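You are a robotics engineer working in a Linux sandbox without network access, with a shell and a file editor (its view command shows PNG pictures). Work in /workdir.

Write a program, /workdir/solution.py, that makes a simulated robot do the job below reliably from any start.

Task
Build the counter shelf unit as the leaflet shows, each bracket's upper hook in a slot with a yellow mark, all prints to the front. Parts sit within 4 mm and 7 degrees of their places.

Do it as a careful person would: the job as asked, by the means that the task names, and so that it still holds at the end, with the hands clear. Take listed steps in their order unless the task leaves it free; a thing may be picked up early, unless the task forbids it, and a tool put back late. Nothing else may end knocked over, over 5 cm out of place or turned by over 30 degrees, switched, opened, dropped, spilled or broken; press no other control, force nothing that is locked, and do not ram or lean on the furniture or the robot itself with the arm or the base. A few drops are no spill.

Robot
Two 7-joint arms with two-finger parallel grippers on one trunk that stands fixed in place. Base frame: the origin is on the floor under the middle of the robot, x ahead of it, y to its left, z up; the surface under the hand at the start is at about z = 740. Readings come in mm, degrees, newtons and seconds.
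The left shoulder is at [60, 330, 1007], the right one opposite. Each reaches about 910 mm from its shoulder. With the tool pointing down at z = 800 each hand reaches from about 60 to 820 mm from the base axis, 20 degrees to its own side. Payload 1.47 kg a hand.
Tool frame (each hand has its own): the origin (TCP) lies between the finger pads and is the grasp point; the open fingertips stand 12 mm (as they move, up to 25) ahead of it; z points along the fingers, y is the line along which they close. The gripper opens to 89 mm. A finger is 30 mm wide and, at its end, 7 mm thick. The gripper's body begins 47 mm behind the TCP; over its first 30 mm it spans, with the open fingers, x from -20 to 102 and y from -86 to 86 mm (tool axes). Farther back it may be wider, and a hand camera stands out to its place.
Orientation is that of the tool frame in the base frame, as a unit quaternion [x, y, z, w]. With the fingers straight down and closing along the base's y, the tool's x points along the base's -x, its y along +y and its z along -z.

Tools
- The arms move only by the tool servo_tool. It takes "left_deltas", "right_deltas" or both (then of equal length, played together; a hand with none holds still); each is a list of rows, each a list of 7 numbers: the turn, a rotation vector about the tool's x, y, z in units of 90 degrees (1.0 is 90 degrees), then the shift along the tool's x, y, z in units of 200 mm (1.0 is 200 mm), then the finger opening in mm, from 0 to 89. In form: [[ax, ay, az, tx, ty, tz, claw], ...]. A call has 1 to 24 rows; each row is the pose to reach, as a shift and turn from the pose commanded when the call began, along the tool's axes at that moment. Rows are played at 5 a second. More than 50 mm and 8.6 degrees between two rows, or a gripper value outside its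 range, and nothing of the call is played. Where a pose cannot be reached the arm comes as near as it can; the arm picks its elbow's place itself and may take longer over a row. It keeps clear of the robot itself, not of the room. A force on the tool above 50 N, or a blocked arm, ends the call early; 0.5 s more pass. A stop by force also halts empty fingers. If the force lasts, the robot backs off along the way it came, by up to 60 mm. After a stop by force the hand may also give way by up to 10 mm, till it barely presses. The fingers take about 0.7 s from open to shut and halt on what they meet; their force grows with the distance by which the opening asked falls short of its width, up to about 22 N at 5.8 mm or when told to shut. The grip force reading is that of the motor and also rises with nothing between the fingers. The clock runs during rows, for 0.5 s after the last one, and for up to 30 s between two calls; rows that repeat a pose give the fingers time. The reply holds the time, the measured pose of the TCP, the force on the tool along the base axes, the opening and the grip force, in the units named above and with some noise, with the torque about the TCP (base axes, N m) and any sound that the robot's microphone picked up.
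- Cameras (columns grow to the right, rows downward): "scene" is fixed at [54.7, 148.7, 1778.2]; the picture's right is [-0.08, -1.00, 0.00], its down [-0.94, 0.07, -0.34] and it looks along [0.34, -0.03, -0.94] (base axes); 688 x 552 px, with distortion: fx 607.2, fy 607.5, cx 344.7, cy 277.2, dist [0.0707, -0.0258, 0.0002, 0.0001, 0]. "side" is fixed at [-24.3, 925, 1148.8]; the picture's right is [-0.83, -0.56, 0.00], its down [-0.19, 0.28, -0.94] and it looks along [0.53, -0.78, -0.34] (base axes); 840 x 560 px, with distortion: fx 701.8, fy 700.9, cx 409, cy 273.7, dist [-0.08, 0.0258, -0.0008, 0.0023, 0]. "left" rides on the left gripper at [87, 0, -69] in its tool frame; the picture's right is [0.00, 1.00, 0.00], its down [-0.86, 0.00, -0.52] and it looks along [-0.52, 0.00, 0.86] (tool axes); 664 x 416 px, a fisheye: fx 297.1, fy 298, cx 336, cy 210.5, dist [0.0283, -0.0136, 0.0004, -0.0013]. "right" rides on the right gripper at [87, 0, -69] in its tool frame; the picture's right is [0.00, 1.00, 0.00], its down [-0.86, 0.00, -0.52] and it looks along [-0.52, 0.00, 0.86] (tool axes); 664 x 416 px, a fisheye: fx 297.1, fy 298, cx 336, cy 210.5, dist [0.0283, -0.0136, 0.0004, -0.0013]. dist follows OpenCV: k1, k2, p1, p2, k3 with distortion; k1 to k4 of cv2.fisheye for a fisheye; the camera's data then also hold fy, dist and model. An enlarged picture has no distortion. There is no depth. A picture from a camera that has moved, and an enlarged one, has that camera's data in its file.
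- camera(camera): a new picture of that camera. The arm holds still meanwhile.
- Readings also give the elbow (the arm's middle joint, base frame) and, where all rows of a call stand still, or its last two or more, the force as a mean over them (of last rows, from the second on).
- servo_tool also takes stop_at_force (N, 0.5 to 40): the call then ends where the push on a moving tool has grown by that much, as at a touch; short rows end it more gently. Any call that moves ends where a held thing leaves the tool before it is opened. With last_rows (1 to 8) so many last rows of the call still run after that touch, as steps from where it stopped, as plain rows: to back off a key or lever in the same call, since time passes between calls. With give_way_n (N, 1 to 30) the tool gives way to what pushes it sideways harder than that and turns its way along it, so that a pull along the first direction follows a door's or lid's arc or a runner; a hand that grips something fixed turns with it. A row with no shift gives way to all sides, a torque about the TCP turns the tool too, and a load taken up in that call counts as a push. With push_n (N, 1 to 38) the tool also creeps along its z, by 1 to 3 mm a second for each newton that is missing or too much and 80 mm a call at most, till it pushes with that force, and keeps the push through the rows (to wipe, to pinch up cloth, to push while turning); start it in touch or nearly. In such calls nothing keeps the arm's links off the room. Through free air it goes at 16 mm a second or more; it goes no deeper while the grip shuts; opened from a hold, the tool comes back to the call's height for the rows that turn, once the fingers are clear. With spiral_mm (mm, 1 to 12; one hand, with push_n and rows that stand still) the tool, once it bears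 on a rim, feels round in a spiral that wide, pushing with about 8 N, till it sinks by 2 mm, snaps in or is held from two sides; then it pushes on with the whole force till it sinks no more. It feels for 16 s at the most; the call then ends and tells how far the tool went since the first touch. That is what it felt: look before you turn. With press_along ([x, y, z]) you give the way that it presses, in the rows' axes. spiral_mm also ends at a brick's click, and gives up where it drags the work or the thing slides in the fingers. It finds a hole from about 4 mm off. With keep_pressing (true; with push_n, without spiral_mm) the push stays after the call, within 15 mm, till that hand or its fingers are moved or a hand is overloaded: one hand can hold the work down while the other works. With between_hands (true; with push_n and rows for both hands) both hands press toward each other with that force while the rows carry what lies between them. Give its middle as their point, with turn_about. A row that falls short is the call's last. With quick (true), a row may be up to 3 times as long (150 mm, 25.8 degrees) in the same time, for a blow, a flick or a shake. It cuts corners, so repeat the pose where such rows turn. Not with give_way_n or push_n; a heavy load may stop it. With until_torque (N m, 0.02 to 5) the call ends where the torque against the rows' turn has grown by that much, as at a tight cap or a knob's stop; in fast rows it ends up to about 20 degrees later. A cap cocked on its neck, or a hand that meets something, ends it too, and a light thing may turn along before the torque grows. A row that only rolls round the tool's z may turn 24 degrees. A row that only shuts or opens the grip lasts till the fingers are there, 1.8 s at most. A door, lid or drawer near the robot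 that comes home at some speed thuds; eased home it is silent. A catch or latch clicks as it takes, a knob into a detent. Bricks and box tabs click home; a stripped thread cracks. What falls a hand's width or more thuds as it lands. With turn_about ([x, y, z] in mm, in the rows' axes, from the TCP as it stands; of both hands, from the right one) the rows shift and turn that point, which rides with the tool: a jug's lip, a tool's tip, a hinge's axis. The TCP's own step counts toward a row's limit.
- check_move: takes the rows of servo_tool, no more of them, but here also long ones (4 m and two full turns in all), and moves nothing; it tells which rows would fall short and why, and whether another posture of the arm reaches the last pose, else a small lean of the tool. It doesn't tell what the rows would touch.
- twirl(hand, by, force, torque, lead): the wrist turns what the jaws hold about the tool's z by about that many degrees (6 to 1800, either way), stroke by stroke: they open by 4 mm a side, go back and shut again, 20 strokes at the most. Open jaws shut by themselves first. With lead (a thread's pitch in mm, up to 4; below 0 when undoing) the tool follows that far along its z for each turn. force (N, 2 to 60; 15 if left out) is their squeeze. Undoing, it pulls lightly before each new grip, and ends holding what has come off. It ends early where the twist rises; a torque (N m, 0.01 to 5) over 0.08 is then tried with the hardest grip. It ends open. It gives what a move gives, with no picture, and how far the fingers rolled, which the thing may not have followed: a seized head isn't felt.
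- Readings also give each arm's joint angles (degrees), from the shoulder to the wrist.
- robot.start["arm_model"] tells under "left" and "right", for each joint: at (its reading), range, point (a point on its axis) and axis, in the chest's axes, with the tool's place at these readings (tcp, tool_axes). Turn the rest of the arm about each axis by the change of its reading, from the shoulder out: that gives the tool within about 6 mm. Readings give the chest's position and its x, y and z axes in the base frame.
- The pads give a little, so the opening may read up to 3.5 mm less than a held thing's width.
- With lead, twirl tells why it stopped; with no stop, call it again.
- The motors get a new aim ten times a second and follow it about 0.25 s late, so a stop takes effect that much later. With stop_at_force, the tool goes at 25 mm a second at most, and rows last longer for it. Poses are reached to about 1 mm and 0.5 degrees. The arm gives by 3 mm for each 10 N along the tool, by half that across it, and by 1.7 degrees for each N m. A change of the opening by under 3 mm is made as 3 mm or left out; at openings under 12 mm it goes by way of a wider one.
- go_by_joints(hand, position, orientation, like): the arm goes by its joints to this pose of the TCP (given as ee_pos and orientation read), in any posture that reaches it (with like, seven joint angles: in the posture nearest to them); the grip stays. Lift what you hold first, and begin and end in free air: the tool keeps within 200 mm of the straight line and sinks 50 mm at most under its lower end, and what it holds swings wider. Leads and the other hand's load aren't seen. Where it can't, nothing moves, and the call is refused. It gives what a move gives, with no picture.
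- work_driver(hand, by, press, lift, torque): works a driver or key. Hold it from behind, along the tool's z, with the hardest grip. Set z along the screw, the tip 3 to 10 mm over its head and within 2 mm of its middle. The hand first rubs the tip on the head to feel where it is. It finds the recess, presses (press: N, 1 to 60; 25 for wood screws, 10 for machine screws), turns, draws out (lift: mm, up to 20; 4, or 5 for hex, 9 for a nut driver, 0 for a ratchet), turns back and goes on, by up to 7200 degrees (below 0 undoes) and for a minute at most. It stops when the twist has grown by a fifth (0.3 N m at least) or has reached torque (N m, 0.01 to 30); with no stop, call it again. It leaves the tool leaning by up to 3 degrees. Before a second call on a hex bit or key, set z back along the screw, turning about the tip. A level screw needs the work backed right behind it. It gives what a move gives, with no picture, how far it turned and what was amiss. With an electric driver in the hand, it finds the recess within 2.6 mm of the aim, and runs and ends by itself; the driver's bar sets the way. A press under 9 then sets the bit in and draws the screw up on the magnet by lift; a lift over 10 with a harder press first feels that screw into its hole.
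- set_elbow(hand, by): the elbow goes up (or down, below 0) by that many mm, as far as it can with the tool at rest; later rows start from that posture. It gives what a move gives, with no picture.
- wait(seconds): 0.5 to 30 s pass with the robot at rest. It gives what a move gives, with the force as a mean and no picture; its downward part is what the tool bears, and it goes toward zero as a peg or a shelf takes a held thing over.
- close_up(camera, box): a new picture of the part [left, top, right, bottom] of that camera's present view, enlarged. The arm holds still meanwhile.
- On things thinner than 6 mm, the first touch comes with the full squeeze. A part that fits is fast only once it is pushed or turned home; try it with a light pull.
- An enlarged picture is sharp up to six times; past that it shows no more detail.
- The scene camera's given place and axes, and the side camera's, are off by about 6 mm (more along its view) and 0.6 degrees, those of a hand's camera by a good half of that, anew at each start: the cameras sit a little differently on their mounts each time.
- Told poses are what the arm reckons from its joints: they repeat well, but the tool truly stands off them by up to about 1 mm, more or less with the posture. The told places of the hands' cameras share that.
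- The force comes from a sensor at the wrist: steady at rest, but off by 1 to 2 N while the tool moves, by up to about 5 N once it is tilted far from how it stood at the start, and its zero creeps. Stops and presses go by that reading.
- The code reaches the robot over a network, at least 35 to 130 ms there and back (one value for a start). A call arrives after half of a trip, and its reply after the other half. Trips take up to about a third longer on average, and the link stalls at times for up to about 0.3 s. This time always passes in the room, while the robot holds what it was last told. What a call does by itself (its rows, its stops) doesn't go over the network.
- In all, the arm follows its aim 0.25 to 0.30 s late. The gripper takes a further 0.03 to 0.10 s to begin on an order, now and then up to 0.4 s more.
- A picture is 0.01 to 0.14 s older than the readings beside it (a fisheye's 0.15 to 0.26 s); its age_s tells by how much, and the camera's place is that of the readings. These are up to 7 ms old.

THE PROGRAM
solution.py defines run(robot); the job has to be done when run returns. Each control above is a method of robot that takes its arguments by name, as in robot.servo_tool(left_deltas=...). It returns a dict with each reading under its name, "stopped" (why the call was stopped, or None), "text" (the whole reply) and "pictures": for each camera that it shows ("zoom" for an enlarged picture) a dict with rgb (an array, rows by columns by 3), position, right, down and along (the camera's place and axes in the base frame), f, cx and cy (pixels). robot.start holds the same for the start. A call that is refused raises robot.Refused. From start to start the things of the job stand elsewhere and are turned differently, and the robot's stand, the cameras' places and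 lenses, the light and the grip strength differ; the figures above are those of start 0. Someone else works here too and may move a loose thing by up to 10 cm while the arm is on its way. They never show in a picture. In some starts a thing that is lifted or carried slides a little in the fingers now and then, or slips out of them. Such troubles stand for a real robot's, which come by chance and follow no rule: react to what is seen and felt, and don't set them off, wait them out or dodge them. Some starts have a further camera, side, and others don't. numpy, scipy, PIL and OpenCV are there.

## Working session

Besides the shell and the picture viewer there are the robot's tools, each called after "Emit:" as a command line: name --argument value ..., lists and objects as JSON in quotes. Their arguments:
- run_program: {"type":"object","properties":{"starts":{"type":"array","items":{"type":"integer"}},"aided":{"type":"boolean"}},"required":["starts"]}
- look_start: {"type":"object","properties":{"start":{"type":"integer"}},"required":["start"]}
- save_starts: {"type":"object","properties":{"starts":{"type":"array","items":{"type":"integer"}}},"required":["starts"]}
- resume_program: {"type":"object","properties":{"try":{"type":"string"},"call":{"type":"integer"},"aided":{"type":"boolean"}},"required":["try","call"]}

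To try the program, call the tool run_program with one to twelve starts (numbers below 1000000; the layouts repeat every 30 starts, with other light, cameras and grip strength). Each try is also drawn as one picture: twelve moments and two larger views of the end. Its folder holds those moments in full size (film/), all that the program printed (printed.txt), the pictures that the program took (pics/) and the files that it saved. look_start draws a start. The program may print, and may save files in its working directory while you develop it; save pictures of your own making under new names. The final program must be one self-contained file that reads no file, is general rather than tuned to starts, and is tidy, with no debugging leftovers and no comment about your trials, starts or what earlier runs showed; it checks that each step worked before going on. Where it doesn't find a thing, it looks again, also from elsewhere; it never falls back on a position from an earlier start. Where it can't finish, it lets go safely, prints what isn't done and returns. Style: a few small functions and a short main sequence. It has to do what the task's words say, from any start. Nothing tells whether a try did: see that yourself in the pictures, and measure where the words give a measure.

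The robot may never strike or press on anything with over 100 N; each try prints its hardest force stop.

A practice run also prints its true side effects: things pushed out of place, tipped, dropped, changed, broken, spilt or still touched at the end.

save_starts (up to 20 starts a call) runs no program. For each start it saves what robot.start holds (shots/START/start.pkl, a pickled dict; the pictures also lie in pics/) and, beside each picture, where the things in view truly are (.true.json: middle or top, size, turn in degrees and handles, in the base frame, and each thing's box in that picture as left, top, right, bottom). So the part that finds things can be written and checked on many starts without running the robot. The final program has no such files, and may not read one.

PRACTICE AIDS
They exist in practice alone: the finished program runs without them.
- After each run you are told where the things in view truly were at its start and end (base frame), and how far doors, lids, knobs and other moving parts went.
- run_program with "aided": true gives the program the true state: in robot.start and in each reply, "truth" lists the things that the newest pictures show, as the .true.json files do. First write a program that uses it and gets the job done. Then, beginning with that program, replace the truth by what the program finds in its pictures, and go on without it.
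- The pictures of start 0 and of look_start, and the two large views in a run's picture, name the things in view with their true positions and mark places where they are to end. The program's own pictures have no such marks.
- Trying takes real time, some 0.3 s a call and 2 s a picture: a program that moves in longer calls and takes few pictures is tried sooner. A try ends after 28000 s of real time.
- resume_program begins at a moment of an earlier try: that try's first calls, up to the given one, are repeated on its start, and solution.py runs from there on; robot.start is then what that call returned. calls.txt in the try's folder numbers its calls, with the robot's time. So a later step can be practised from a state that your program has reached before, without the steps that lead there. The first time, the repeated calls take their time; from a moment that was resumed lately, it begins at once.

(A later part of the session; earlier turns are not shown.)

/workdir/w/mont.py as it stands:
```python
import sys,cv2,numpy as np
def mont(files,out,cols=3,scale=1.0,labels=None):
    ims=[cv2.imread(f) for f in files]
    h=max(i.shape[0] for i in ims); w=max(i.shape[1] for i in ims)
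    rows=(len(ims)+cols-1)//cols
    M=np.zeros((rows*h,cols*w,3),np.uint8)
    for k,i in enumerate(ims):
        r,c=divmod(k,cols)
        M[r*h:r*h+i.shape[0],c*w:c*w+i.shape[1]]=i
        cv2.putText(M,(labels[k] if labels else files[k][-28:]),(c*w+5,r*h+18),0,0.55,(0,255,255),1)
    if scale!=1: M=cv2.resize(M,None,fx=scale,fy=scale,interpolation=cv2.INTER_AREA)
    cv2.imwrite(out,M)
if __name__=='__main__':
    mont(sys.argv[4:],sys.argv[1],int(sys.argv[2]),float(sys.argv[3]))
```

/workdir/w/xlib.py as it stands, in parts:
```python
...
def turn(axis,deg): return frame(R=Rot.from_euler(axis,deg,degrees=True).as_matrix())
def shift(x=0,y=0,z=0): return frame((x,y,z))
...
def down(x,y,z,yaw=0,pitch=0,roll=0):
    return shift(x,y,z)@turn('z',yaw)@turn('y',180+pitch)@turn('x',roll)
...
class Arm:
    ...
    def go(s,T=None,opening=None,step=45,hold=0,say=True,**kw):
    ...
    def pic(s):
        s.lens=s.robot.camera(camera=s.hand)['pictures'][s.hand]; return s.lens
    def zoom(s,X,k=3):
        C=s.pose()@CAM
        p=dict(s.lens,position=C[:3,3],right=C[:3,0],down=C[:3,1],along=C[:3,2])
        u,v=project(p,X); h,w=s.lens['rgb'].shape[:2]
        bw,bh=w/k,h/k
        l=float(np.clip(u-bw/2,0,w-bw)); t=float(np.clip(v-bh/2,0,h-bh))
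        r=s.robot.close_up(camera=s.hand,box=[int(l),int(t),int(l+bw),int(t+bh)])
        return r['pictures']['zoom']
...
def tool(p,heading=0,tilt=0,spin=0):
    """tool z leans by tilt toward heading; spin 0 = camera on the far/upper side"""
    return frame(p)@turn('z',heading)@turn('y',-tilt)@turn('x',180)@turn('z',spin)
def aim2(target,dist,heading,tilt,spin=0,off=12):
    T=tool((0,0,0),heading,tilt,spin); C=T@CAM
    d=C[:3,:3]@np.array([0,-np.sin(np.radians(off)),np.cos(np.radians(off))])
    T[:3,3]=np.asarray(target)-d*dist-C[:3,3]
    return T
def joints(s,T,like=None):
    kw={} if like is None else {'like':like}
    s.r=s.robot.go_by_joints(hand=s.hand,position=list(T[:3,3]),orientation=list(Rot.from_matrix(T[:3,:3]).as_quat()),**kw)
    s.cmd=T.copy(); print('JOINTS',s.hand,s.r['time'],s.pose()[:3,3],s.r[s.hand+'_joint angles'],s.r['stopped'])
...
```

Emit:
run_program --starts '[2]'

```text
start 2: the program ran to its end; ended at 57 s after 50 calls; force stops 1, the hardest at 64 N; side effects: su panel0 is still touched; su shelf1 is still touched; picture: runs/007_start2/film.png
truly, at the start (base frame, mm): shelf base middle [488.0, 205.0, 761.0], turned -92.0 degrees; slotted upright middle [622.0, 0.0, 856.0], turned 4.0 degrees; back panel middle [408.0, -47.0, 794.0], turned -88.0 degrees; slotted upright middle [602.0, 139.0, 856.0], turned -124.0 degrees; back panel middle [463.0, -45.0, 794.0], turned -88.0 degrees; shelf bracket middle [312.0, 299.0, 765.0], turned -94.0 degrees; shelf divider middle [327.0, 330.0, 764.0], turned -4.0 degrees; shelf bracket middle [307.0, 238.0, 765.0], turned -94.0 degrees; shelf divider middle [323.0, 268.0, 764.0], turned -4.0 degrees; metal shelf middle [296.0, 486.0, 757.0], turned -96.0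 degrees; price fence middle [313.0, -50.0, 761.0], turned -88.0 degrees; shelf bracket middle [303.0, 176.0, 765.0], turned -94.0 degrees; shelf divider middle [318.0, 206.0, 764.0], turned -4.0 degrees; shelf bracket middle [299.0, 114.0, 765.0], turned -94.0 degrees; shelf divider middle [314.0, 144.0, 764.0], turned -4.0 degrees; metal shelf middle [427.0, 489.0, 757.0], turned -92.0 degrees
truly, at the end (base frame, mm): shelf base middle [489.0, 212.0, 761.0], turned -92.0 degrees; slotted upright middle [622.0, 0.0, 856.0], turned 4.0 degrees; back panel middle [403.0, -19.0, 794.0], turned -92.0 degrees; slotted upright middle [602.0, 139.0, 856.0], turned -124.0 degrees; back panel middle [458.0, -19.0, 794.0], turned -92.0 degrees; shelf bracket middle [312.0, 299.0, 765.0], turned -94.0 degrees; shelf divider middle [327.0, 329.0, 764.0], turned -4.0 degrees; shelf bracket middle [307.0, 237.0, 765.0], turned -94.0 degrees; shelf divider middle [323.0, 267.0, 764.0], turned -4.0 degrees; metal shelf middle [296.0, 486.0, 757.0], turned -96.0 degrees; price fence middle [310.0, -14.0, 761.0], turned -92.0 degrees; shelf bracket middle [303.0, 175.0, 765.0], turned -94.0 degrees; shelf divider middle [318.0, 205.0, 764.0], turned -4.0 degrees; shelf bracket middle [299.0, 113.0, 765.0], turned -94.0 degrees; shelf divider middle [314.0, 143.0, 764.0], turned -4.0 degrees; metal shelf middle [399.0, 251.0, 976.0], turned -90.0 degrees
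143.0, -21.1, 28.6, 170.1]
time: 50.5
left_ee_pos: [428.3, 488.7, 770.8]
left_orientation: [0.019, 1.0, 0.002, 0.002]
left_force: [-1.0, 0.1, 5.4]
left_mean force: [-0.23, 0.34, 2.28]
left_ft_torque: [0.25, 0.16, 0.14]
left_opening: 80.0
left_finger_force: 27.6
left_joint angles: [-70.9, 13.8, 45.4, 143.0, -21.1, 28.6, 170.1]
left_elbow: [129.9, 418.0, 1282.9]
right_ee_pos: [400.4, 68.8, 893.9]
right_orientation: [0.522, 0.52, 0.478, -0.478]
right_force: [1.9, -0.8, -0.7]
right_mean force: [1.89, -0.85, -0.68]
right_ft_torque: [-0.02, -0.01, 0.43]
right_opening: 89.0
right_finger_force: 0.0
right_joint angles: [130.5, -93.0, -96.3, 142.7, 37.9, -4.9, -134.5]
right_elbow: [289.0, -518.1, 986.0]
left joints allow a turn about the tool's z of: [360.0, -10.0]
chest position: [-0.0, -0.0, 1007.1]
chest axes: [[1.0, 0.0, 0.0001], [0.0, 1.0, 0.0], [-0.0001, 0.0, 1.0]]
left t 52.2 at [426.6 489.  899.9] err [ 0.4  -0.01  0.1 ] [ 0.23 -0.   -0.05] F [-0.1, -0.1, -1.7] o 80.0 j [-73.4, -12.4, 48.7, 137.4, 12.2, 51.6, 144.9]
left t 54.4 at [400.1 280.4 960.1] err [-0.1  0.4 -0.1] [ 0.11  0.11 -0.23] F [0.1, 0.0, -1.4] o 80.0 j [-52.4, -41.0, 51.1, 139.5, 32.4, 72.3, 159.8]
time: 54.4
left_ee_pos: [400.1, 280.4, 960.1]
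left_orientation: [-0.002, 1.0, -0.001, -0.001]
left_force: [0.1, 0.0, -1.4]
left_mean force: [-0.16, -0.44, -1.22]
left_ft_torque: [-0.01, 0.0, -0.01]
left_opening: 80.0
left_finger_force: 28.1
left_joint angles: [-52.4, -41.0, 51.1, 139.5, 32.4, 72.3, 159.8]
left_elbow: [-9.0, 172.9, 1250.0]
right_ee_pos: [400.3, 68.7, 893.9]
right_orientation: [0.522, 0.52, 0.478, -0.478]
right_force: [2.0, -0.9, -0.8]
right_mean force: [1.9, -0.88, -0.67]
right_ft_torque: [0.0, -0.02, 0.45]
right_opening: 89.0
right_finger_force: 0.1
right_joint angles: [130.4, -93.0, -96.3, 142.8, 37.8, -4.9, -134.4]
right_elbow: [288.8, -519.0, 986.1]
left joints allow a turn about the tool's z of: [360.0, -40.0]
chest position: [-0.0, -0.0, 1007.1]
chest axes: [[1.0, 0.0, 0.0], [0.0, 1.0, 0.0], [0.0, 0.0, 1.0]]
left t 55.5 at [399.8 250.7 990. ] err [0.2 0.7 0. ] [-0.    0.23 -0.23] F [0.3, 0.4, -1.8] o 80.0 j [-50.7, -42.5, 50.6, 134.5, 32.2, 77.9, 163.8]
STOP stopped in row 4 (right hand): the force on the tool passed its limit at 64 N (the readings are from after the stop); the commanded pose is now the measured one
right t 56.7 at [397.2  96.  901.1] err [84.76 -2.8  -8.84] [  0.07 -40.17  -2.4 ] F [-0.6, -4.0, -3.2] o 89.0 j [134.3, -102.4, -95.1, 140.2, 38.9, -8.2, -143.3]
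```

```bash
cd /workdir; d=$(ls -d runs/* | tail -1); cat $d/printed.txt | grep -v '^right_\|^chest\|elbow\|^left_ee\|^left_ori\|^left_joint' | cut -c1-900;  ls $d/pics/*.png | wc -l
```

```text
right t 1.8 at [ 378.8 -250.5 1050.3] err [ 1.2 -0.5 -0.3] [-0.11 -0.11 -0.11] F [0.0, -0.3, -0.3] o 89.0 j [22.4, -29.8, -6.6, 130.8, -3.2, 78.8, -162.8]
left t 3.0 at [ 379.7  379.7 1050. ] err [ 0.3 -0.3  0. ] [-0.11 -0.23 -0.11] F [0.2, -0.1, -0.2] o 89.0 j [-59.5, -40.9, 36.4, 130.5, 22.9, 84.7, 147.5]
CHECK {'stopped': None, 'text': 'right hand would fall short: row 2 (row 2: joint 7 at its end (1 is at the shoulder); short by 66.0 mm and 0.0 degrees; no clear posture reaches the last pose from here; it does with the tool turned by [0.0, -30.0, 0.0] degrees about the base axes)', 'right hand would fall short': 'row 2 (row 2: joint 7 at its end (1 is at the shoulder); short by 66.0 mm and 0.0 degrees; no clear posture reaches the last pose from here; it does with the tool turned by [0.0, -30.0, 0.0] degrees about the base axes)', 'pictures': {}}
CHECK {'stopped': None, 'text': 'right hand would fall short: row 2 (row 2: joint 2, 7 at its end (1 is at the shoulder); short by 0.0 mm and 31.0 degrees; another posture of the arm reaches the last pose)', 'right hand would fall short': 'row 2 (row 2: joint 2, 7 at its end (1 is at the shoulder); short by 0.0 mm and 31.0 degrees; another posture of the arm reaches the last pose)', 'pictures': {}}
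JOINTS right 7.1 [ 379.8 -200.1 1050. ] [21.7, -26.0, 0.4, 128.1, 0.1, 78.0, 2.2] None
right t 11.1 at [400.3  68.9 894. ] err [ 0.92  0.3  -0.26] [-0.11  0.07  0.12] F [1.6, -1.0, -0.8] o 89.0 j [130.5, -93.0, -96.3, 142.7, 38.0, -4.9, -134.6]
left t 12.7 at [311.4 299.1 900.3] err [ 0.61  0.06 -0.3 ] [-0.11  0.12  0.13] F [0.0, -0.2, 0.2] o 21.8 j [-42.0, -57.7, 45.8, 160.3, 39.4, 72.3, 148.6]
left t 14.6 at [312.  298.9 793.4] err [-0.01 -0.1  -0.4 ] [0.12 0.23 0.24] F [0.7, -0.7, 0.4] o 21.8 j [-40.2, -33.8, 58.7, 168.7, 46.7, 40.9, 150.7]
left t 15.8 at [311.9 298.2 792.9] err [ 0.04 -0.81  0.1 ] [0.12 0.23 0.13] F [0.2, -0.1, 0.1] o 2.9 j [-40.2, -33.6, 58.9, 168.7, 46.8, 40.7, 150.8]
time: 15.8
left_force: [0.2, -0.1, 0.1]
left_mean force: [0.08, 0.0, 0.0]
left_ft_torque: [0.02, 0.03, 0.01]
left_opening: 2.9
left_finger_force: 25.0
left joints allow a turn about the tool's z of: [360.0, 0.0]
left t 17.3 at [311.8 299.4 900.7] err [ 0.23  0.39 -0.7 ] [0.01 0.23 0.13] F [0.1, 0.0, -0.4] o 2.9 j [-36.5, -53.2, 41.2, 160.8, 34.5, 68.7, 152.9]
left t 19.3 at [399.6 199.8 954.7] err [ 0.4 -0.2  0.3] [-0.    0.   -0.23] F [0.2, -0.1, -0.3] o 2.9 j [-48.8, -42.5, 58.6, 136.3, 37.1, 73.2, 169.4]
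left t 21.3 at [311.6 299.5 900.2] err [ 0.43  0.47 -0.2 ] [-0.11  0.23 -0.1 ] F [0.0, 0.1, -0.4] o 2.9 j [-38.5, -54.8, 43.0, 160.7, 36.3, 69.8, 151.5]
STOP stopped in row 6 (left hand): the force on the tool changed by as much as was asked; the commanded pose now lies on the row's line, as far along as the tool got
left t 26.0 at [311.4 299.4 812.6] err [  0.63   0.36 -19.1 ] [ 0.    0.11 -0.1 ] F [0.3, 0.3, -0.4] o 2.9 j [-36.2, -38.0, 52.5, 168.5, 42.9, 46.0, 152.7]
left t 27.0 at [312.1 298.9 812.5] err [-0.73 -0.45  0.1 ] [-0.   -0.    0.11] F [0.5, 0.2, 0.1] o 22.1 j [-36.3, -37.8, 52.7, 168.3, 42.9, 45.8, 152.8]
left t 28.0 at [311.8 298.6 900.6] err [ 0.17 -0.41 -0.6 ] [-0.   -0.11 -0.1 ] F [0.3, -0.2, 0.2] o 22.1 j [-34.6, -52.6, 39.9, 161.2, 33.5, 67.6, 154.3]
left t 28.8 at [328.  330.3 900.1] err [-0.98  0.37 -0.1 ] [ 0.24  0.22 -0.1 ] F [0.2, 0.2, -0.1] o 22.1 j [-40.2, -46.5, 38.6, 159.2, 30.4, 64.0, 150.2]
left t 30.2 at [327.9 329.  793.4] err [-0.97 -0.93 -0.4 ] [-0.12 -0.23  0.01] F [0.5, 0.1, 0.3] o 22.1 j [-43.3, -26.3, 52.6, 167.4, 37.6, 35.2, 150.1]
left t 31.2 at [327.7 329.1 793.8] err [-0.76 -0.85 -0.8 ] [-0.   -0.11  0.01] F [0.0, -0.5, -0.1] o 2.9 j [-43.2, -26.5, 52.5, 167.4, 37.6, 35.4, 150.1]
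left t 32.6 at [327.2 329.5 899.6] err [-0.23 -0.48  0.4 ] [-0.   -0.11  0.01] F [0.5, -0.1, -0.2] o 2.9 j [-39.5, -46.9, 38.3, 159.6, 30.3, 63.8, 150.5]
left t 34.6 at [399.8 199.3 955.7] err [ 0.2 -0.7 -0.7] [ 0.11 -0.23  0.23] F [-0.1, 0.0, 0.0] o 2.9 j [-48.3, -42.3, 58.2, 136.4, 36.8, 72.8, 169.3]
left t 36.1 at [327.6 329.7 900.1] err [-0.62 -0.26 -0.1 ] [-0.23 -0.11  0.36] F [0.0, -0.3, -0.1] o 2.9 j [-43.7, -49.4, 42.0, 159.1, 33.7, 65.8, 147.1]
left t 41.0 at [327.7 329.  793.6] err [-0.77 -0.95 -0.1 ] [-0.23 -0.11  0.36] F [0.1, -0.5, 0.0] o 2.9 j [-48.7, -29.8, 59.1, 166.7, 43.4, 38.1, 145.8]
left t 42.0 at [327.6 329.  793.6] err [-0.67 -0.96 -0.1 ] [-0.23  0.01  0.36] F [-0.1, -0.2, 0.0] o 22.1 j [-48.7, -29.8, 59.1, 166.7, 43.4, 38.1, 145.8]
left t 43.2 at [327.1 329.8 899.9] err [-0.11 -0.19  0.1 ] [-0.24 -0.22  0.36] F [0.3, 0.1, 0.2] o 22.1 j [-43.7, -49.6, 42.1, 159.3, 33.9, 65.8, 147.1]
left t 44.8 at [428.1 489.3 900.4] err [-1.09  0.34 -0.4 ] [-0.11  0.    0.29] F [-0.2, -0.3, -0.2] o 89.0 j [-71.6, -11.9, 47.1, 137.2, 11.0, 51.4, 145.6]
left t 46.2 at [428.  488.  789.9] err [-1.03 -0.96  0.1 ] [-0.23 -0.11  0.29] F [0.0, 0.0, 0.0] o 89.0 j [-74.7, 9.9, 50.1, 143.1, -14.9, 31.3, 165.6]
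STOP stopped in row 1 (left hand): the force on the tool changed by as much as was asked; the commanded pose now lies on the row's line, as far along as the tool got
left t 48.0 at [428.6 488.1 767.5] err [ -1.63  -0.84 -17.5 ] [-0.12 -0.11  0.29] F [0.0, 0.3, 1.5] o 89.0 j [-70.4, 14.8, 44.7, 142.7, -22.2, 28.4, 170.8]
time: 48.0
left_force: [0.0, 0.3, 1.5]
left_ft_torque: [-0.11, 0.05, -0.03]
left_opening: 89.0
left_finger_force: 0.1
left joints allow a turn about the tool's z of: [360.0, -10.0]
stopped in row 1 (left hand): the force on the tool changed by as much as was asked; the commanded pose now lies on the row's line, as far along as the tool got
left t 48.9 at [428.1 488.3 770.1] err [0.51 0.18 0.4 ] [-0.11  0.    0.  ] F [0.0, 0.0, 0.1] o 89.0 j [-70.9, 14.0, 45.2, 143.0, -21.4, 28.6, 170.2]
left t 50.5 at [428.3 488.7 770.8] err [ 0.32  0.59 -0.3 ] [-0.12 -0.11 -0.11] F [-1.0, 0.1, 5.4] o 80.0 j [-70.9, 13.8, 45.4, 143.0, -21.1, 28.6, 170.1]
time: 50.5
left_force: [-1.0, 0.1, 5.4]
left_mean force: [-0.23, 0.34, 2.28]
left_ft_torque: [0.25, 0.16, 0.14]
left_opening: 80.0
left_finger_force: 27.6
left joints allow a turn about the tool's z of: [360.0, -10.0]
left t 52.2 at [426.6 489.  899.9] err [ 0.4  -0.01  0.1 ] [ 0.23 -0.   -0.05] F [-0.1, -0.1, -1.7] o 80.0 j [-73.4, -12.4, 48.7, 137.4, 12.2, 51.6, 144.9]
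left t 54.4 at [400.1 280.4 960.1] err [-0.1  0.4 -0.1] [ 0.11  0.11 -0.23] F [0.1, 0.0, -1.4] o 80.0 j [-52.4, -41.0, 51.1, 139.5, 32.4, 72.3, 159.8]
time: 54.4
left_force: [0.1, 0.0, -1.4]
left_mean force: [-0.16, -0.44, -1.22]
left_ft_torque: [-0.01, 0.0, -0.01]
left_opening: 80.0
left_finger_force: 28.1
left joints allow a turn about the tool's z of: [360.0, -40.0]
left t 55.5 at [399.8 250.7 990. ] err [0.2 0.7 0. ] [-0.    0.23 -0.23] F [0.3, 0.4, -1.8] o 80.0 j [-50.7, -42.5, 50.6, 134.5, 32.2, 77.9, 163.8]
STOP stopped in row 4 (right hand): the force on the tool passed its limit at 64 N (the readings are from after the stop); the commanded pose is now the measured one
right t 56.7 at [397.2  96.  901.1] err [84.76 -2.8  -8.84] [  0.07 -40.17  -2.4 ] F [-0.6, -4.0, -3.2] o 89.0 j [134.3, -102.4, -95.1, 140.2, 38.9, -8.2, -143.3]
21
```

```bash
cd /workdir; d=$(ls -d runs/* | tail -1); ls $d/pics/*.png | xargs -n1 basename | tr '\n' ' '; f=($(ls $d/pics/*.png | grep -v 000_)); python3 w/mont.py w/m1.png 3 0.9 ${f[5]} ${f[6]} ${f[7]} ${f[8]} ${f[9]} ${f[13]} ${f[4]} ${f[15]} ${f[16]}
```

```text
000_left.png 000_right.png 000_scene.png 000_side.png 010_left.png 011_zoom.png 014_left.png 018_left.png 019_zoom.png 020_right.png 021_zoom.png 022_zoom.png 023_zoom.png 035_zoom.png 046_left.png 051_left.png 052_right.png 053_zoom.png 056_right.png 057_zoom.png 058_zoom.png 
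```

View /workdir/w/m1.png

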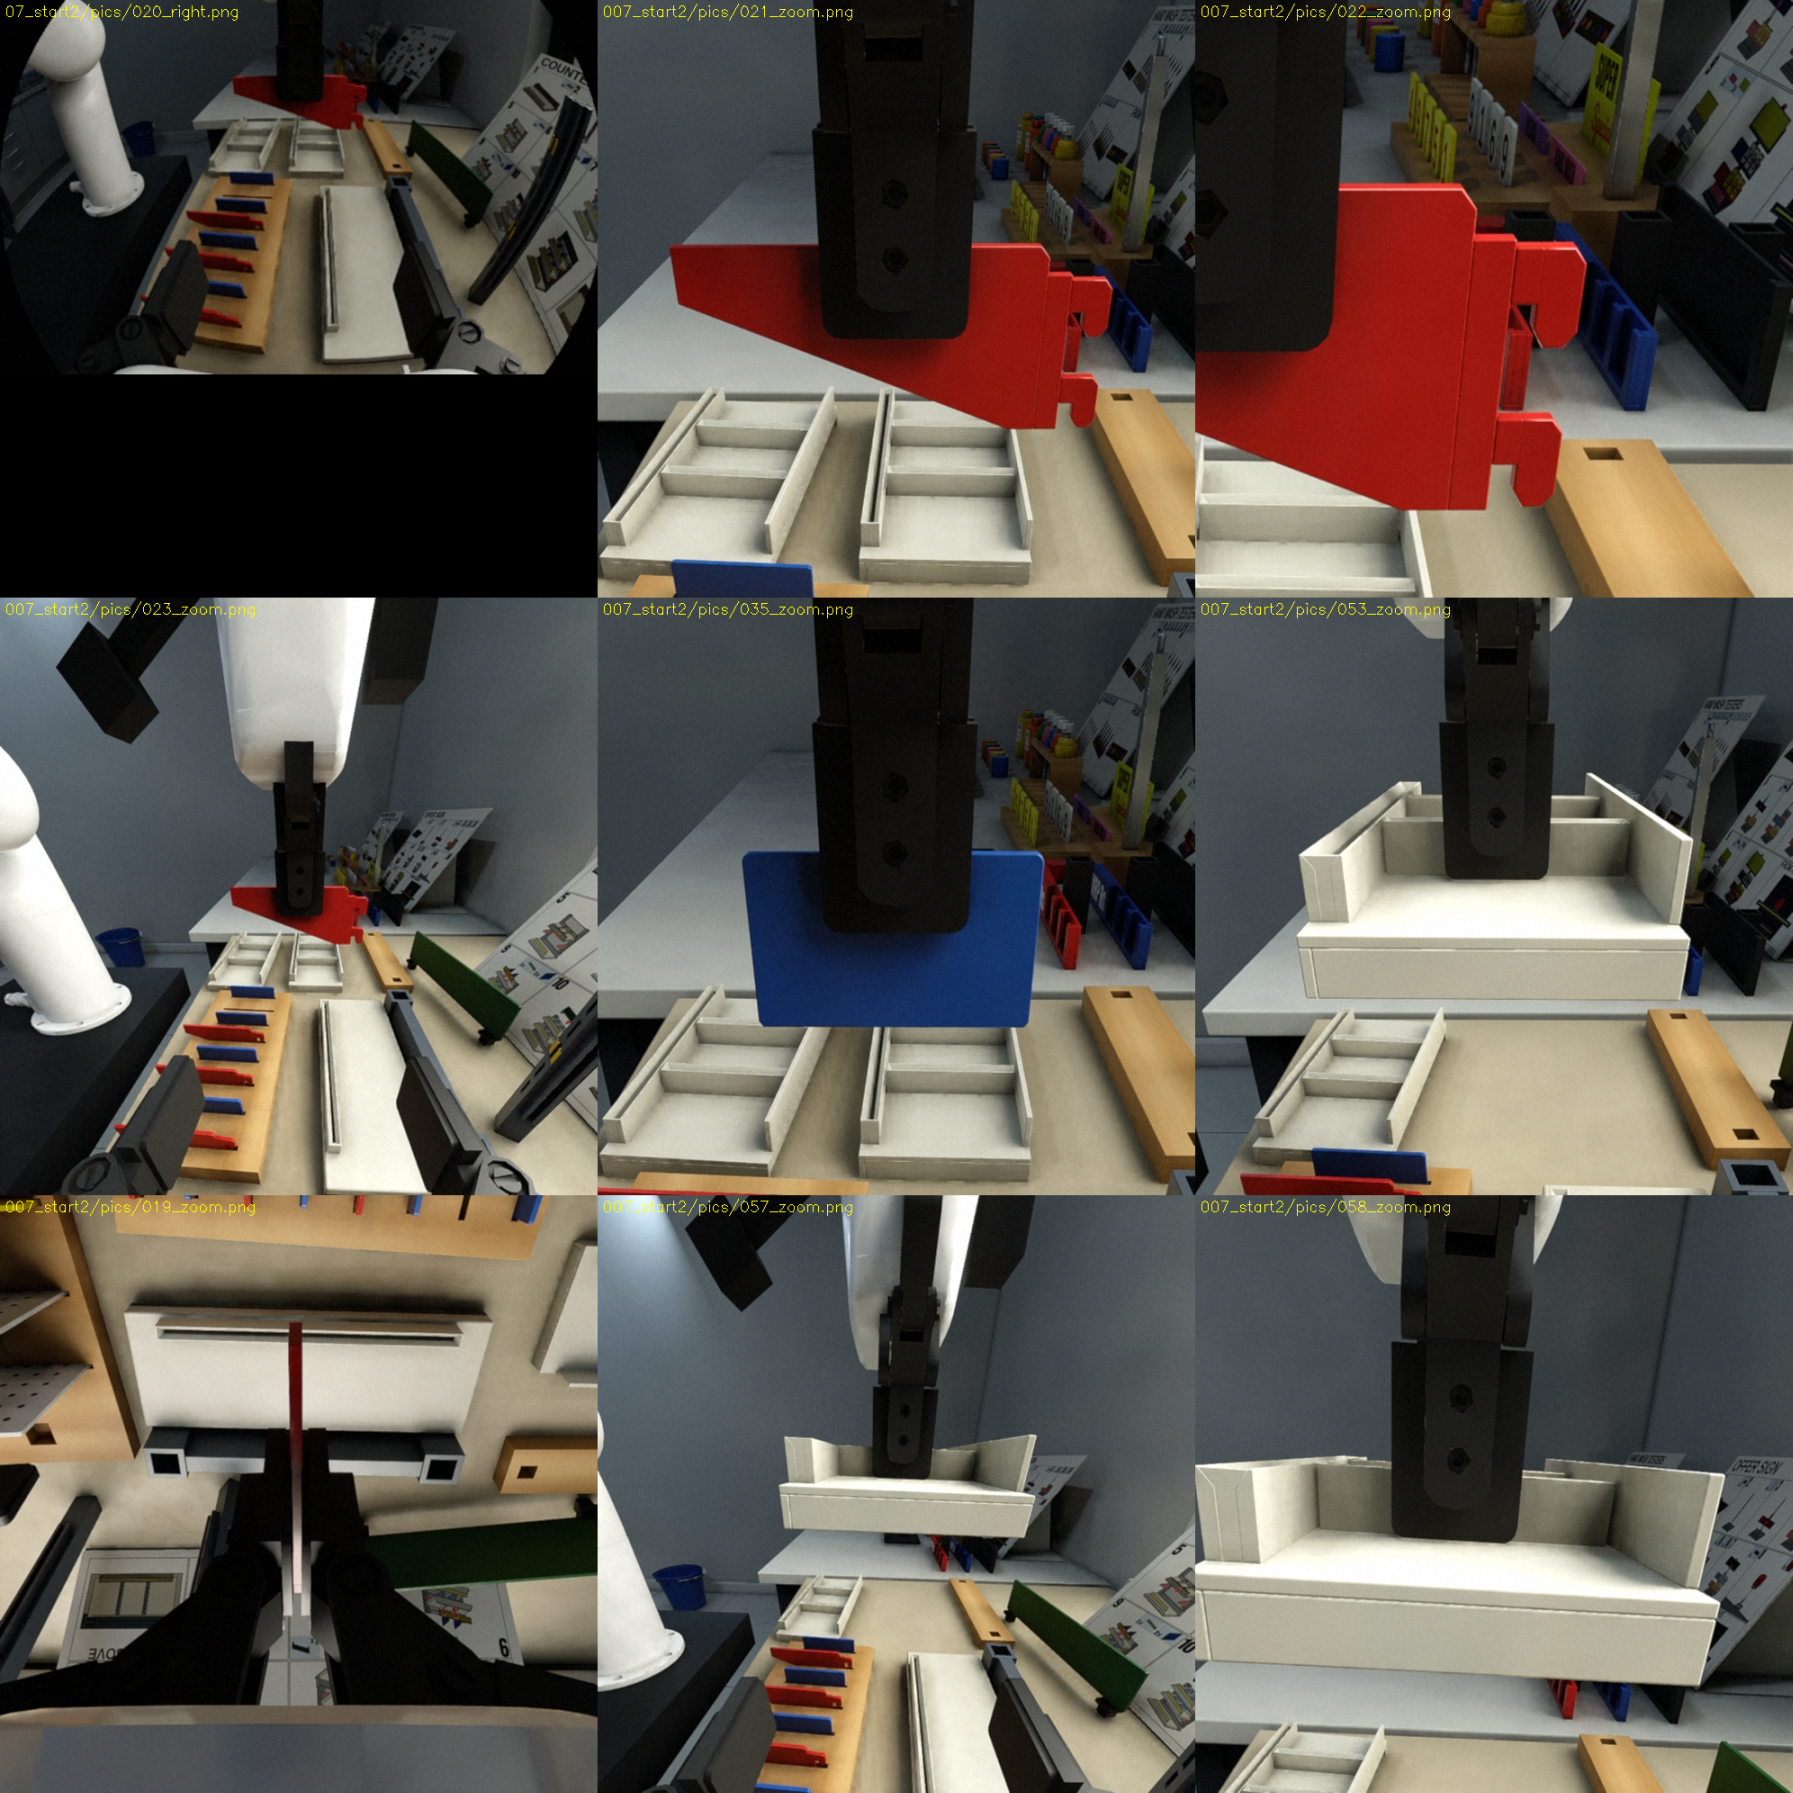

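```bash
cd /workdir; cat > w/e3.py <<'E'
def run(robot):
    L=Arm(robot,'left'); R=Arm(robot,'right')
    R.go(down(380,-250,1050)); L.go(down(380,380,1050))
    R.joints(tool((380,-200,1050),20,0,0),like=[20,-15,0,115,0,80,0])
    P=np.array([380,200,1030.])
    R.go(aim2(P,280,75,70,off=12))
    # shelf by ribs
    L.go(down(427,489,900,yaw=-2),opening=89); L.go(down(427,489,770,yaw=-2)); L.go(opening=0)
    L.go(down(427,489,950,yaw=-2),step=30); L.go(down(380,330,1060,yaw=0))
    L.go(shift(380,230,1030)@turn('x',-90)@down(0,0,0),hold=3); R.pic(); R.zoom(P,1.8); R.zoom(P+[0,0,95],3.5)
    L.go(down(380,330,1060,yaw=0)); L.go(down(427,489,950,yaw=-2)); L.go(down(427,489,771,yaw=-2),step=30); L.go(opening=89); L.go(down(427,489,1060,yaw=-2))
    # upright at 602,139 yaw -124 -> x axis yaw 56
    L.joints(tool((450,250,1060),0,0,56),like=[-10,-15,0,115,0,80,-50])
    L.go(down(602,139,1030,yaw=-124),opening=50);L.pic(); L.go(down(602,139,960,yaw=-124),step=30); L.go(opening=0); L.pic()
    L.go(down(602,139,1040,yaw=-124),step=30)
    for yaw in (-15,-105):
        L.go(down(380,200,1140,yaw=yaw),hold=3); R.pic(); R.zoom(P,1.9); R.zoom(P+[0,0,-80],4); R.zoom(P+[0,0,0],4); R.zoom(P+[0,0,80],4)
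    L.go(down(500,200,1060,yaw=-124));L.go(down(602,139,1040,yaw=-124)); L.go(down(602,139,960.3,yaw=-124),step=20); L.go(opening=50); L.go(down(602,139,1040,yaw=-124))
    L.go(down(400,350,1060,yaw=-90)); R.go(tool((350,-250,1100),30,20,0))
    # fence
    L.go(down(313,-50,950,yaw=-88),opening=22); L.go(down(313,-50,788,yaw=-88),step=30); L.go(opening=0); L.pic(); L.go(down(313,-50,950,yaw=-88),step=30)
    L.go(down(380,200,1050,yaw=-90)); R.go(aim2(P,280,75,70,off=12))
    for yaw in (-15,-195):
        L.go(down(380,200,1050,yaw=yaw),hold=3);  R.zoom(P,2.2)
    L.go(down(380,200,1050,yaw=-90));R.go(tool((350,-250,1100),30,20,0))
    L.go(down(313,-50,950,yaw=-88)); L.go(down(313,-50,788.5,yaw=-88),step=20); L.go(opening=22); L.go(down(313,-50,950,yaw=-88),step=30)
    # panel
    L.go(down(408,-47,950,yaw=-88),opening=30); L.go(down(408,-47,843,yaw=-88),step=30); L.go(opening=0); L.pic(); L.go(down(408,-47,1000,yaw=-88),step=30)
    L.go(down(380,200,1080,yaw=-90)); R.go(aim2(P,280,75,70,off=12))
    for yaw in (-15,-195):
        L.go(down(380,200,1080,yaw=yaw),hold=3);  R.zoom(P,2.2)
    R.zoom(P+[0,0,170],1.5)
E
cat w/xlib.py w/e3.py > solution.py
```

```text
(no output)
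```

Emit:
run_program --starts '[2]'

```text
start 2: the program ran to its end; ended at 122 s after 75 calls; force stops 0; side effects: su panel0 is still touched; picture: runs/008_start2/film.png
truly, at the start (base frame, mm): shelf base middle [488.0, 205.0, 761.0], turned -92.0 degrees; slotted upright middle [622.0, 0.0, 856.0], turned 4.0 degrees; back panel middle [408.0, -47.0, 794.0], turned -88.0 degrees; slotted upright middle [602.0, 139.0, 856.0], turned -124.0 degrees; back panel middle [463.0, -45.0, 794.0], turned -88.0 degrees; shelf bracket middle [312.0, 299.0, 765.0], turned -94.0 degrees; shelf divider middle [327.0, 330.0, 764.0], turned -4.0 degrees; shelf bracket middle [307.0, 238.0, 765.0], turned -94.0 degrees; shelf divider middle [323.0, 268.0, 764.0], turned -4.0 degrees; metal shelf middle [296.0, 486.0, 757.0], turned -96.0 degrees; price fence middle [313.0, -50.0, 761.0], turned -88.0 degrees; shelf bracket middle [303.0, 176.0, 765.0], turned -94.0 degrees; shelf divider middle [318.0, 206.0, 764.0], turned -4.0 degrees; shelf bracket middle [299.0, 114.0, 765.0], turned -94.0 degrees; shelf divider middle [314.0, 144.0, 764.0], turned -4.0 degrees; metal shelf middle [427.0, 489.0, 757.0], turned -92.0 degrees
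truly, at the end (base frame, mm): shelf base middle [488.0, 205.0, 761.0], turned -92.0 degrees; slotted upright middle [622.0, 0.0, 856.0], turned 4.0 degrees; back panel middle [381.0, 200.0, 1032.0], turned 165.0 degrees; slotted upright middle [602.0, 138.0, 856.0], turned -124.0 degrees; back panel middle [459.0, -45.0, 794.0], turned -88.0 degrees; shelf bracket middle [312.0, 299.0, 765.0], turned -94.0 degrees; shelf divider middle [327.0, 330.0, 764.0], turned -4.0 degrees; shelf bracket middle [307.0, 238.0, 765.0], turned -94.0 degrees; shelf divider middle [323.0, 268.0, 764.0], turned -4.0 degrees; metal shelf middle [296.0, 486.0, 757.0], turned -96.0 degrees; price fence middle [310.0, -50.0, 761.0], turned -88.0 degrees; shelf bracket middle [303.0, 176.0, 765.0], turned -94.0 degrees; shelf divider middle [318.0, 206.0, 764.0], turned -4.0 degrees; shelf bracket middle [299.0, 114.0, 765.0], turned -94.0 degrees; shelf divider middle [314.0, 144.0, 764.0], turned -4.0 degrees; metal shelf middle [427.0, 489.0, 757.0], turned -92.0 degrees
5] F [1.1, -0.6, -1.8] o 89.0 j [95.8, -49.4, -37.3, 157.6, 45.8, -6.3, -73.2]
left t 81.3 at [ 380.   199.7 1049.5] err [-0.08 -0.29  0.5 ] [ 0.11 -0.01  0.06] F [0.1, 0.3, -0.4] o 2.9 j [-14.4, -30.5, 28.4, 127.9, 14.3, 79.9, 173.0]
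left t 87.7 at [ 380.3  200.1 1049.2] err [ 0.26 -0.17  0.8 ] [-0.    0.   -0.18] F [0.2, 0.3, -0.2] o 2.9 j [20.1, -26.1, 1.6, 128.4, 0.7, 77.7, 6.5]
left t 91.0 at [ 380.2  200.3 1049.3] err [0.3 0.2 0.7] [-0.08 -0.24  0.  ] F [0.0, 0.0, -0.3] o 2.9 j [1.1, -27.6, 16.6, 128.4, 7.9, 78.2, 104.3]
right t 94.0 at [ 350.6 -249.  1099.8] err [ 0.89 -0.57  0.54] [ 0.27 -0.02 -0.09] F [0.7, 0.5, -1.5] o 89.0 j [13.0, -50.8, -1.4, 141.3, 5.6, 70.6, -19.1]
left t 96.9 at [313.1 -48.5 949.3] err [1.5  0.15 0.7 ] [-0.08 -0.08 -0.11] F [0.0, 0.2, -0.3] o 2.9 j [7.9, -2.6, 47.8, 122.0, 2.2, 59.6, 146.6]
left t 99.3 at [313.1 -49.2 788.2] err [0.8  0.13 0.3 ] [ 0.   -0.16  0.06] F [0.0, 0.2, -0.3] o 2.9 j [15.9, 19.4, 39.8, 130.9, -21.2, 35.8, 163.5]
left t 101.1 at [313.5 -50.4 788.2] err [-0.42  0.49  0.3 ] [0.   0.   0.06] F [0.2, 0.1, 0.0] o 22.1 j [16.2, 19.6, 39.7, 130.6, -21.3, 36.0, 163.7]
left t 102.9 at [312.9 -49.2 950.4] err [ 0.8  -0.07 -0.4 ] [0.   0.   0.06] F [0.5, -0.2, 0.0] o 22.1 j [10.2, -2.3, 45.6, 121.6, 1.9, 60.0, 146.9]
left t 104.1 at [408.5 -48.  950.2] err [-1.02  0.46 -0.2 ] [ 0.08 -0.08  0.06] F [0.1, 0.1, 0.3] o 30.1 j [8.9, 12.1, 41.3, 108.3, -8.8, 62.8, 145.6]
left t 105.5 at [407.6 -47.2 843.2] err [-0.19 -0.41 -0.2 ] [0.   0.   0.06] F [0.3, -0.2, 0.4] o 30.1 j [10.8, 21.7, 39.0, 116.2, -18.1, 48.1, 152.0]
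left t 106.5 at [408.8 -47.  842.7] err [-0.03  0.8   0.3 ] [-0.16 -0.    0.06] F [2.2, 0.0, 0.0] o 2.9 j [10.8, 21.6, 38.8, 116.4, -18.4, 47.8, 152.2]
left t 108.4 at [ 408.4  -47.1 1000.1] err [-0.11  0.4  -0.1 ] [0.16 0.   0.06] F [0.4, 0.1, -0.6] o 2.9 j [8.5, 9.5, 41.7, 102.6, -6.7, 70.5, 144.1]
left t 110.4 at [ 379.5  200.6 1080.4] err [ 0.6 -0.5 -0.4] [ 0.24  0.08 -0.16] F [0.2, -0.1, -0.3] o 2.9 j [-4.8, -27.8, 20.5, 122.7, 9.4, 84.0, 102.6]
right t 112.6 at [ 333.3   25.5 1101.5] err [0.39 0.06 1.25] [ 0.36 -0.06  0.03] F [1.8, -0.6, -1.3] o 89.0 j [95.7, -49.0, -36.7, 156.7, 49.7, -5.5, -76.4]
left t 115.8 at [ 380.3  200.4 1080. ] err [-0.19  0.46  0.  ] [0.13 0.1  0.06] F [0.1, 0.4, -0.6] o 2.9 j [-21.4, -31.8, 32.1, 122.4, 16.4, 85.7, 170.3]
left t 122.1 at [ 380.4  199.7 1080. ] err [0.46 0.19 0.  ] [ 0.13  0.1  -0.18] F [0.3, 0.0, -0.5] o 2.9 j [15.4, -26.0, 5.3, 123.2, 2.3, 82.6, 5.0]
```

```bash
cd /workdir; d=$(ls -d runs/* | tail -1); cat $d/printed.txt | grep 'STOP\|JOINTS' | cut -c1-200;  ls $d/pics/*.png | xargs -n1 basename | tr '\n' ' '; python3 w/mont.py w/m1.png 4 0.7 $(ls $d/pics/*zoom.png)
```

```text
JOINTS right 7.0 [ 380.  -200.2 1050.2] [21.1, -25.9, 0.8, 128.1, 0.3, 78.0, 1.6] None
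JOINTS left 35.3 [ 450.   249.7 1060.1] [-1.8, -16.2, 11.6, 118.0, 3.2, 77.8, -47.4] None
000_left.png 000_right.png 000_scene.png 000_side.png 014_right.png 015_zoom.png 016_zoom.png 027_left.png 030_left.png 034_right.png 035_zoom.png 036_zoom.png 037_zoom.png 038_zoom.png 040_right.png 041_zoom.png 042_zoom.png 043_zoom.png 044_zoom.png 059_left.png 066_zoom.png 070_zoom.png 083_left.png 089_zoom.png 093_zoom.png 094_zoom.png 
```

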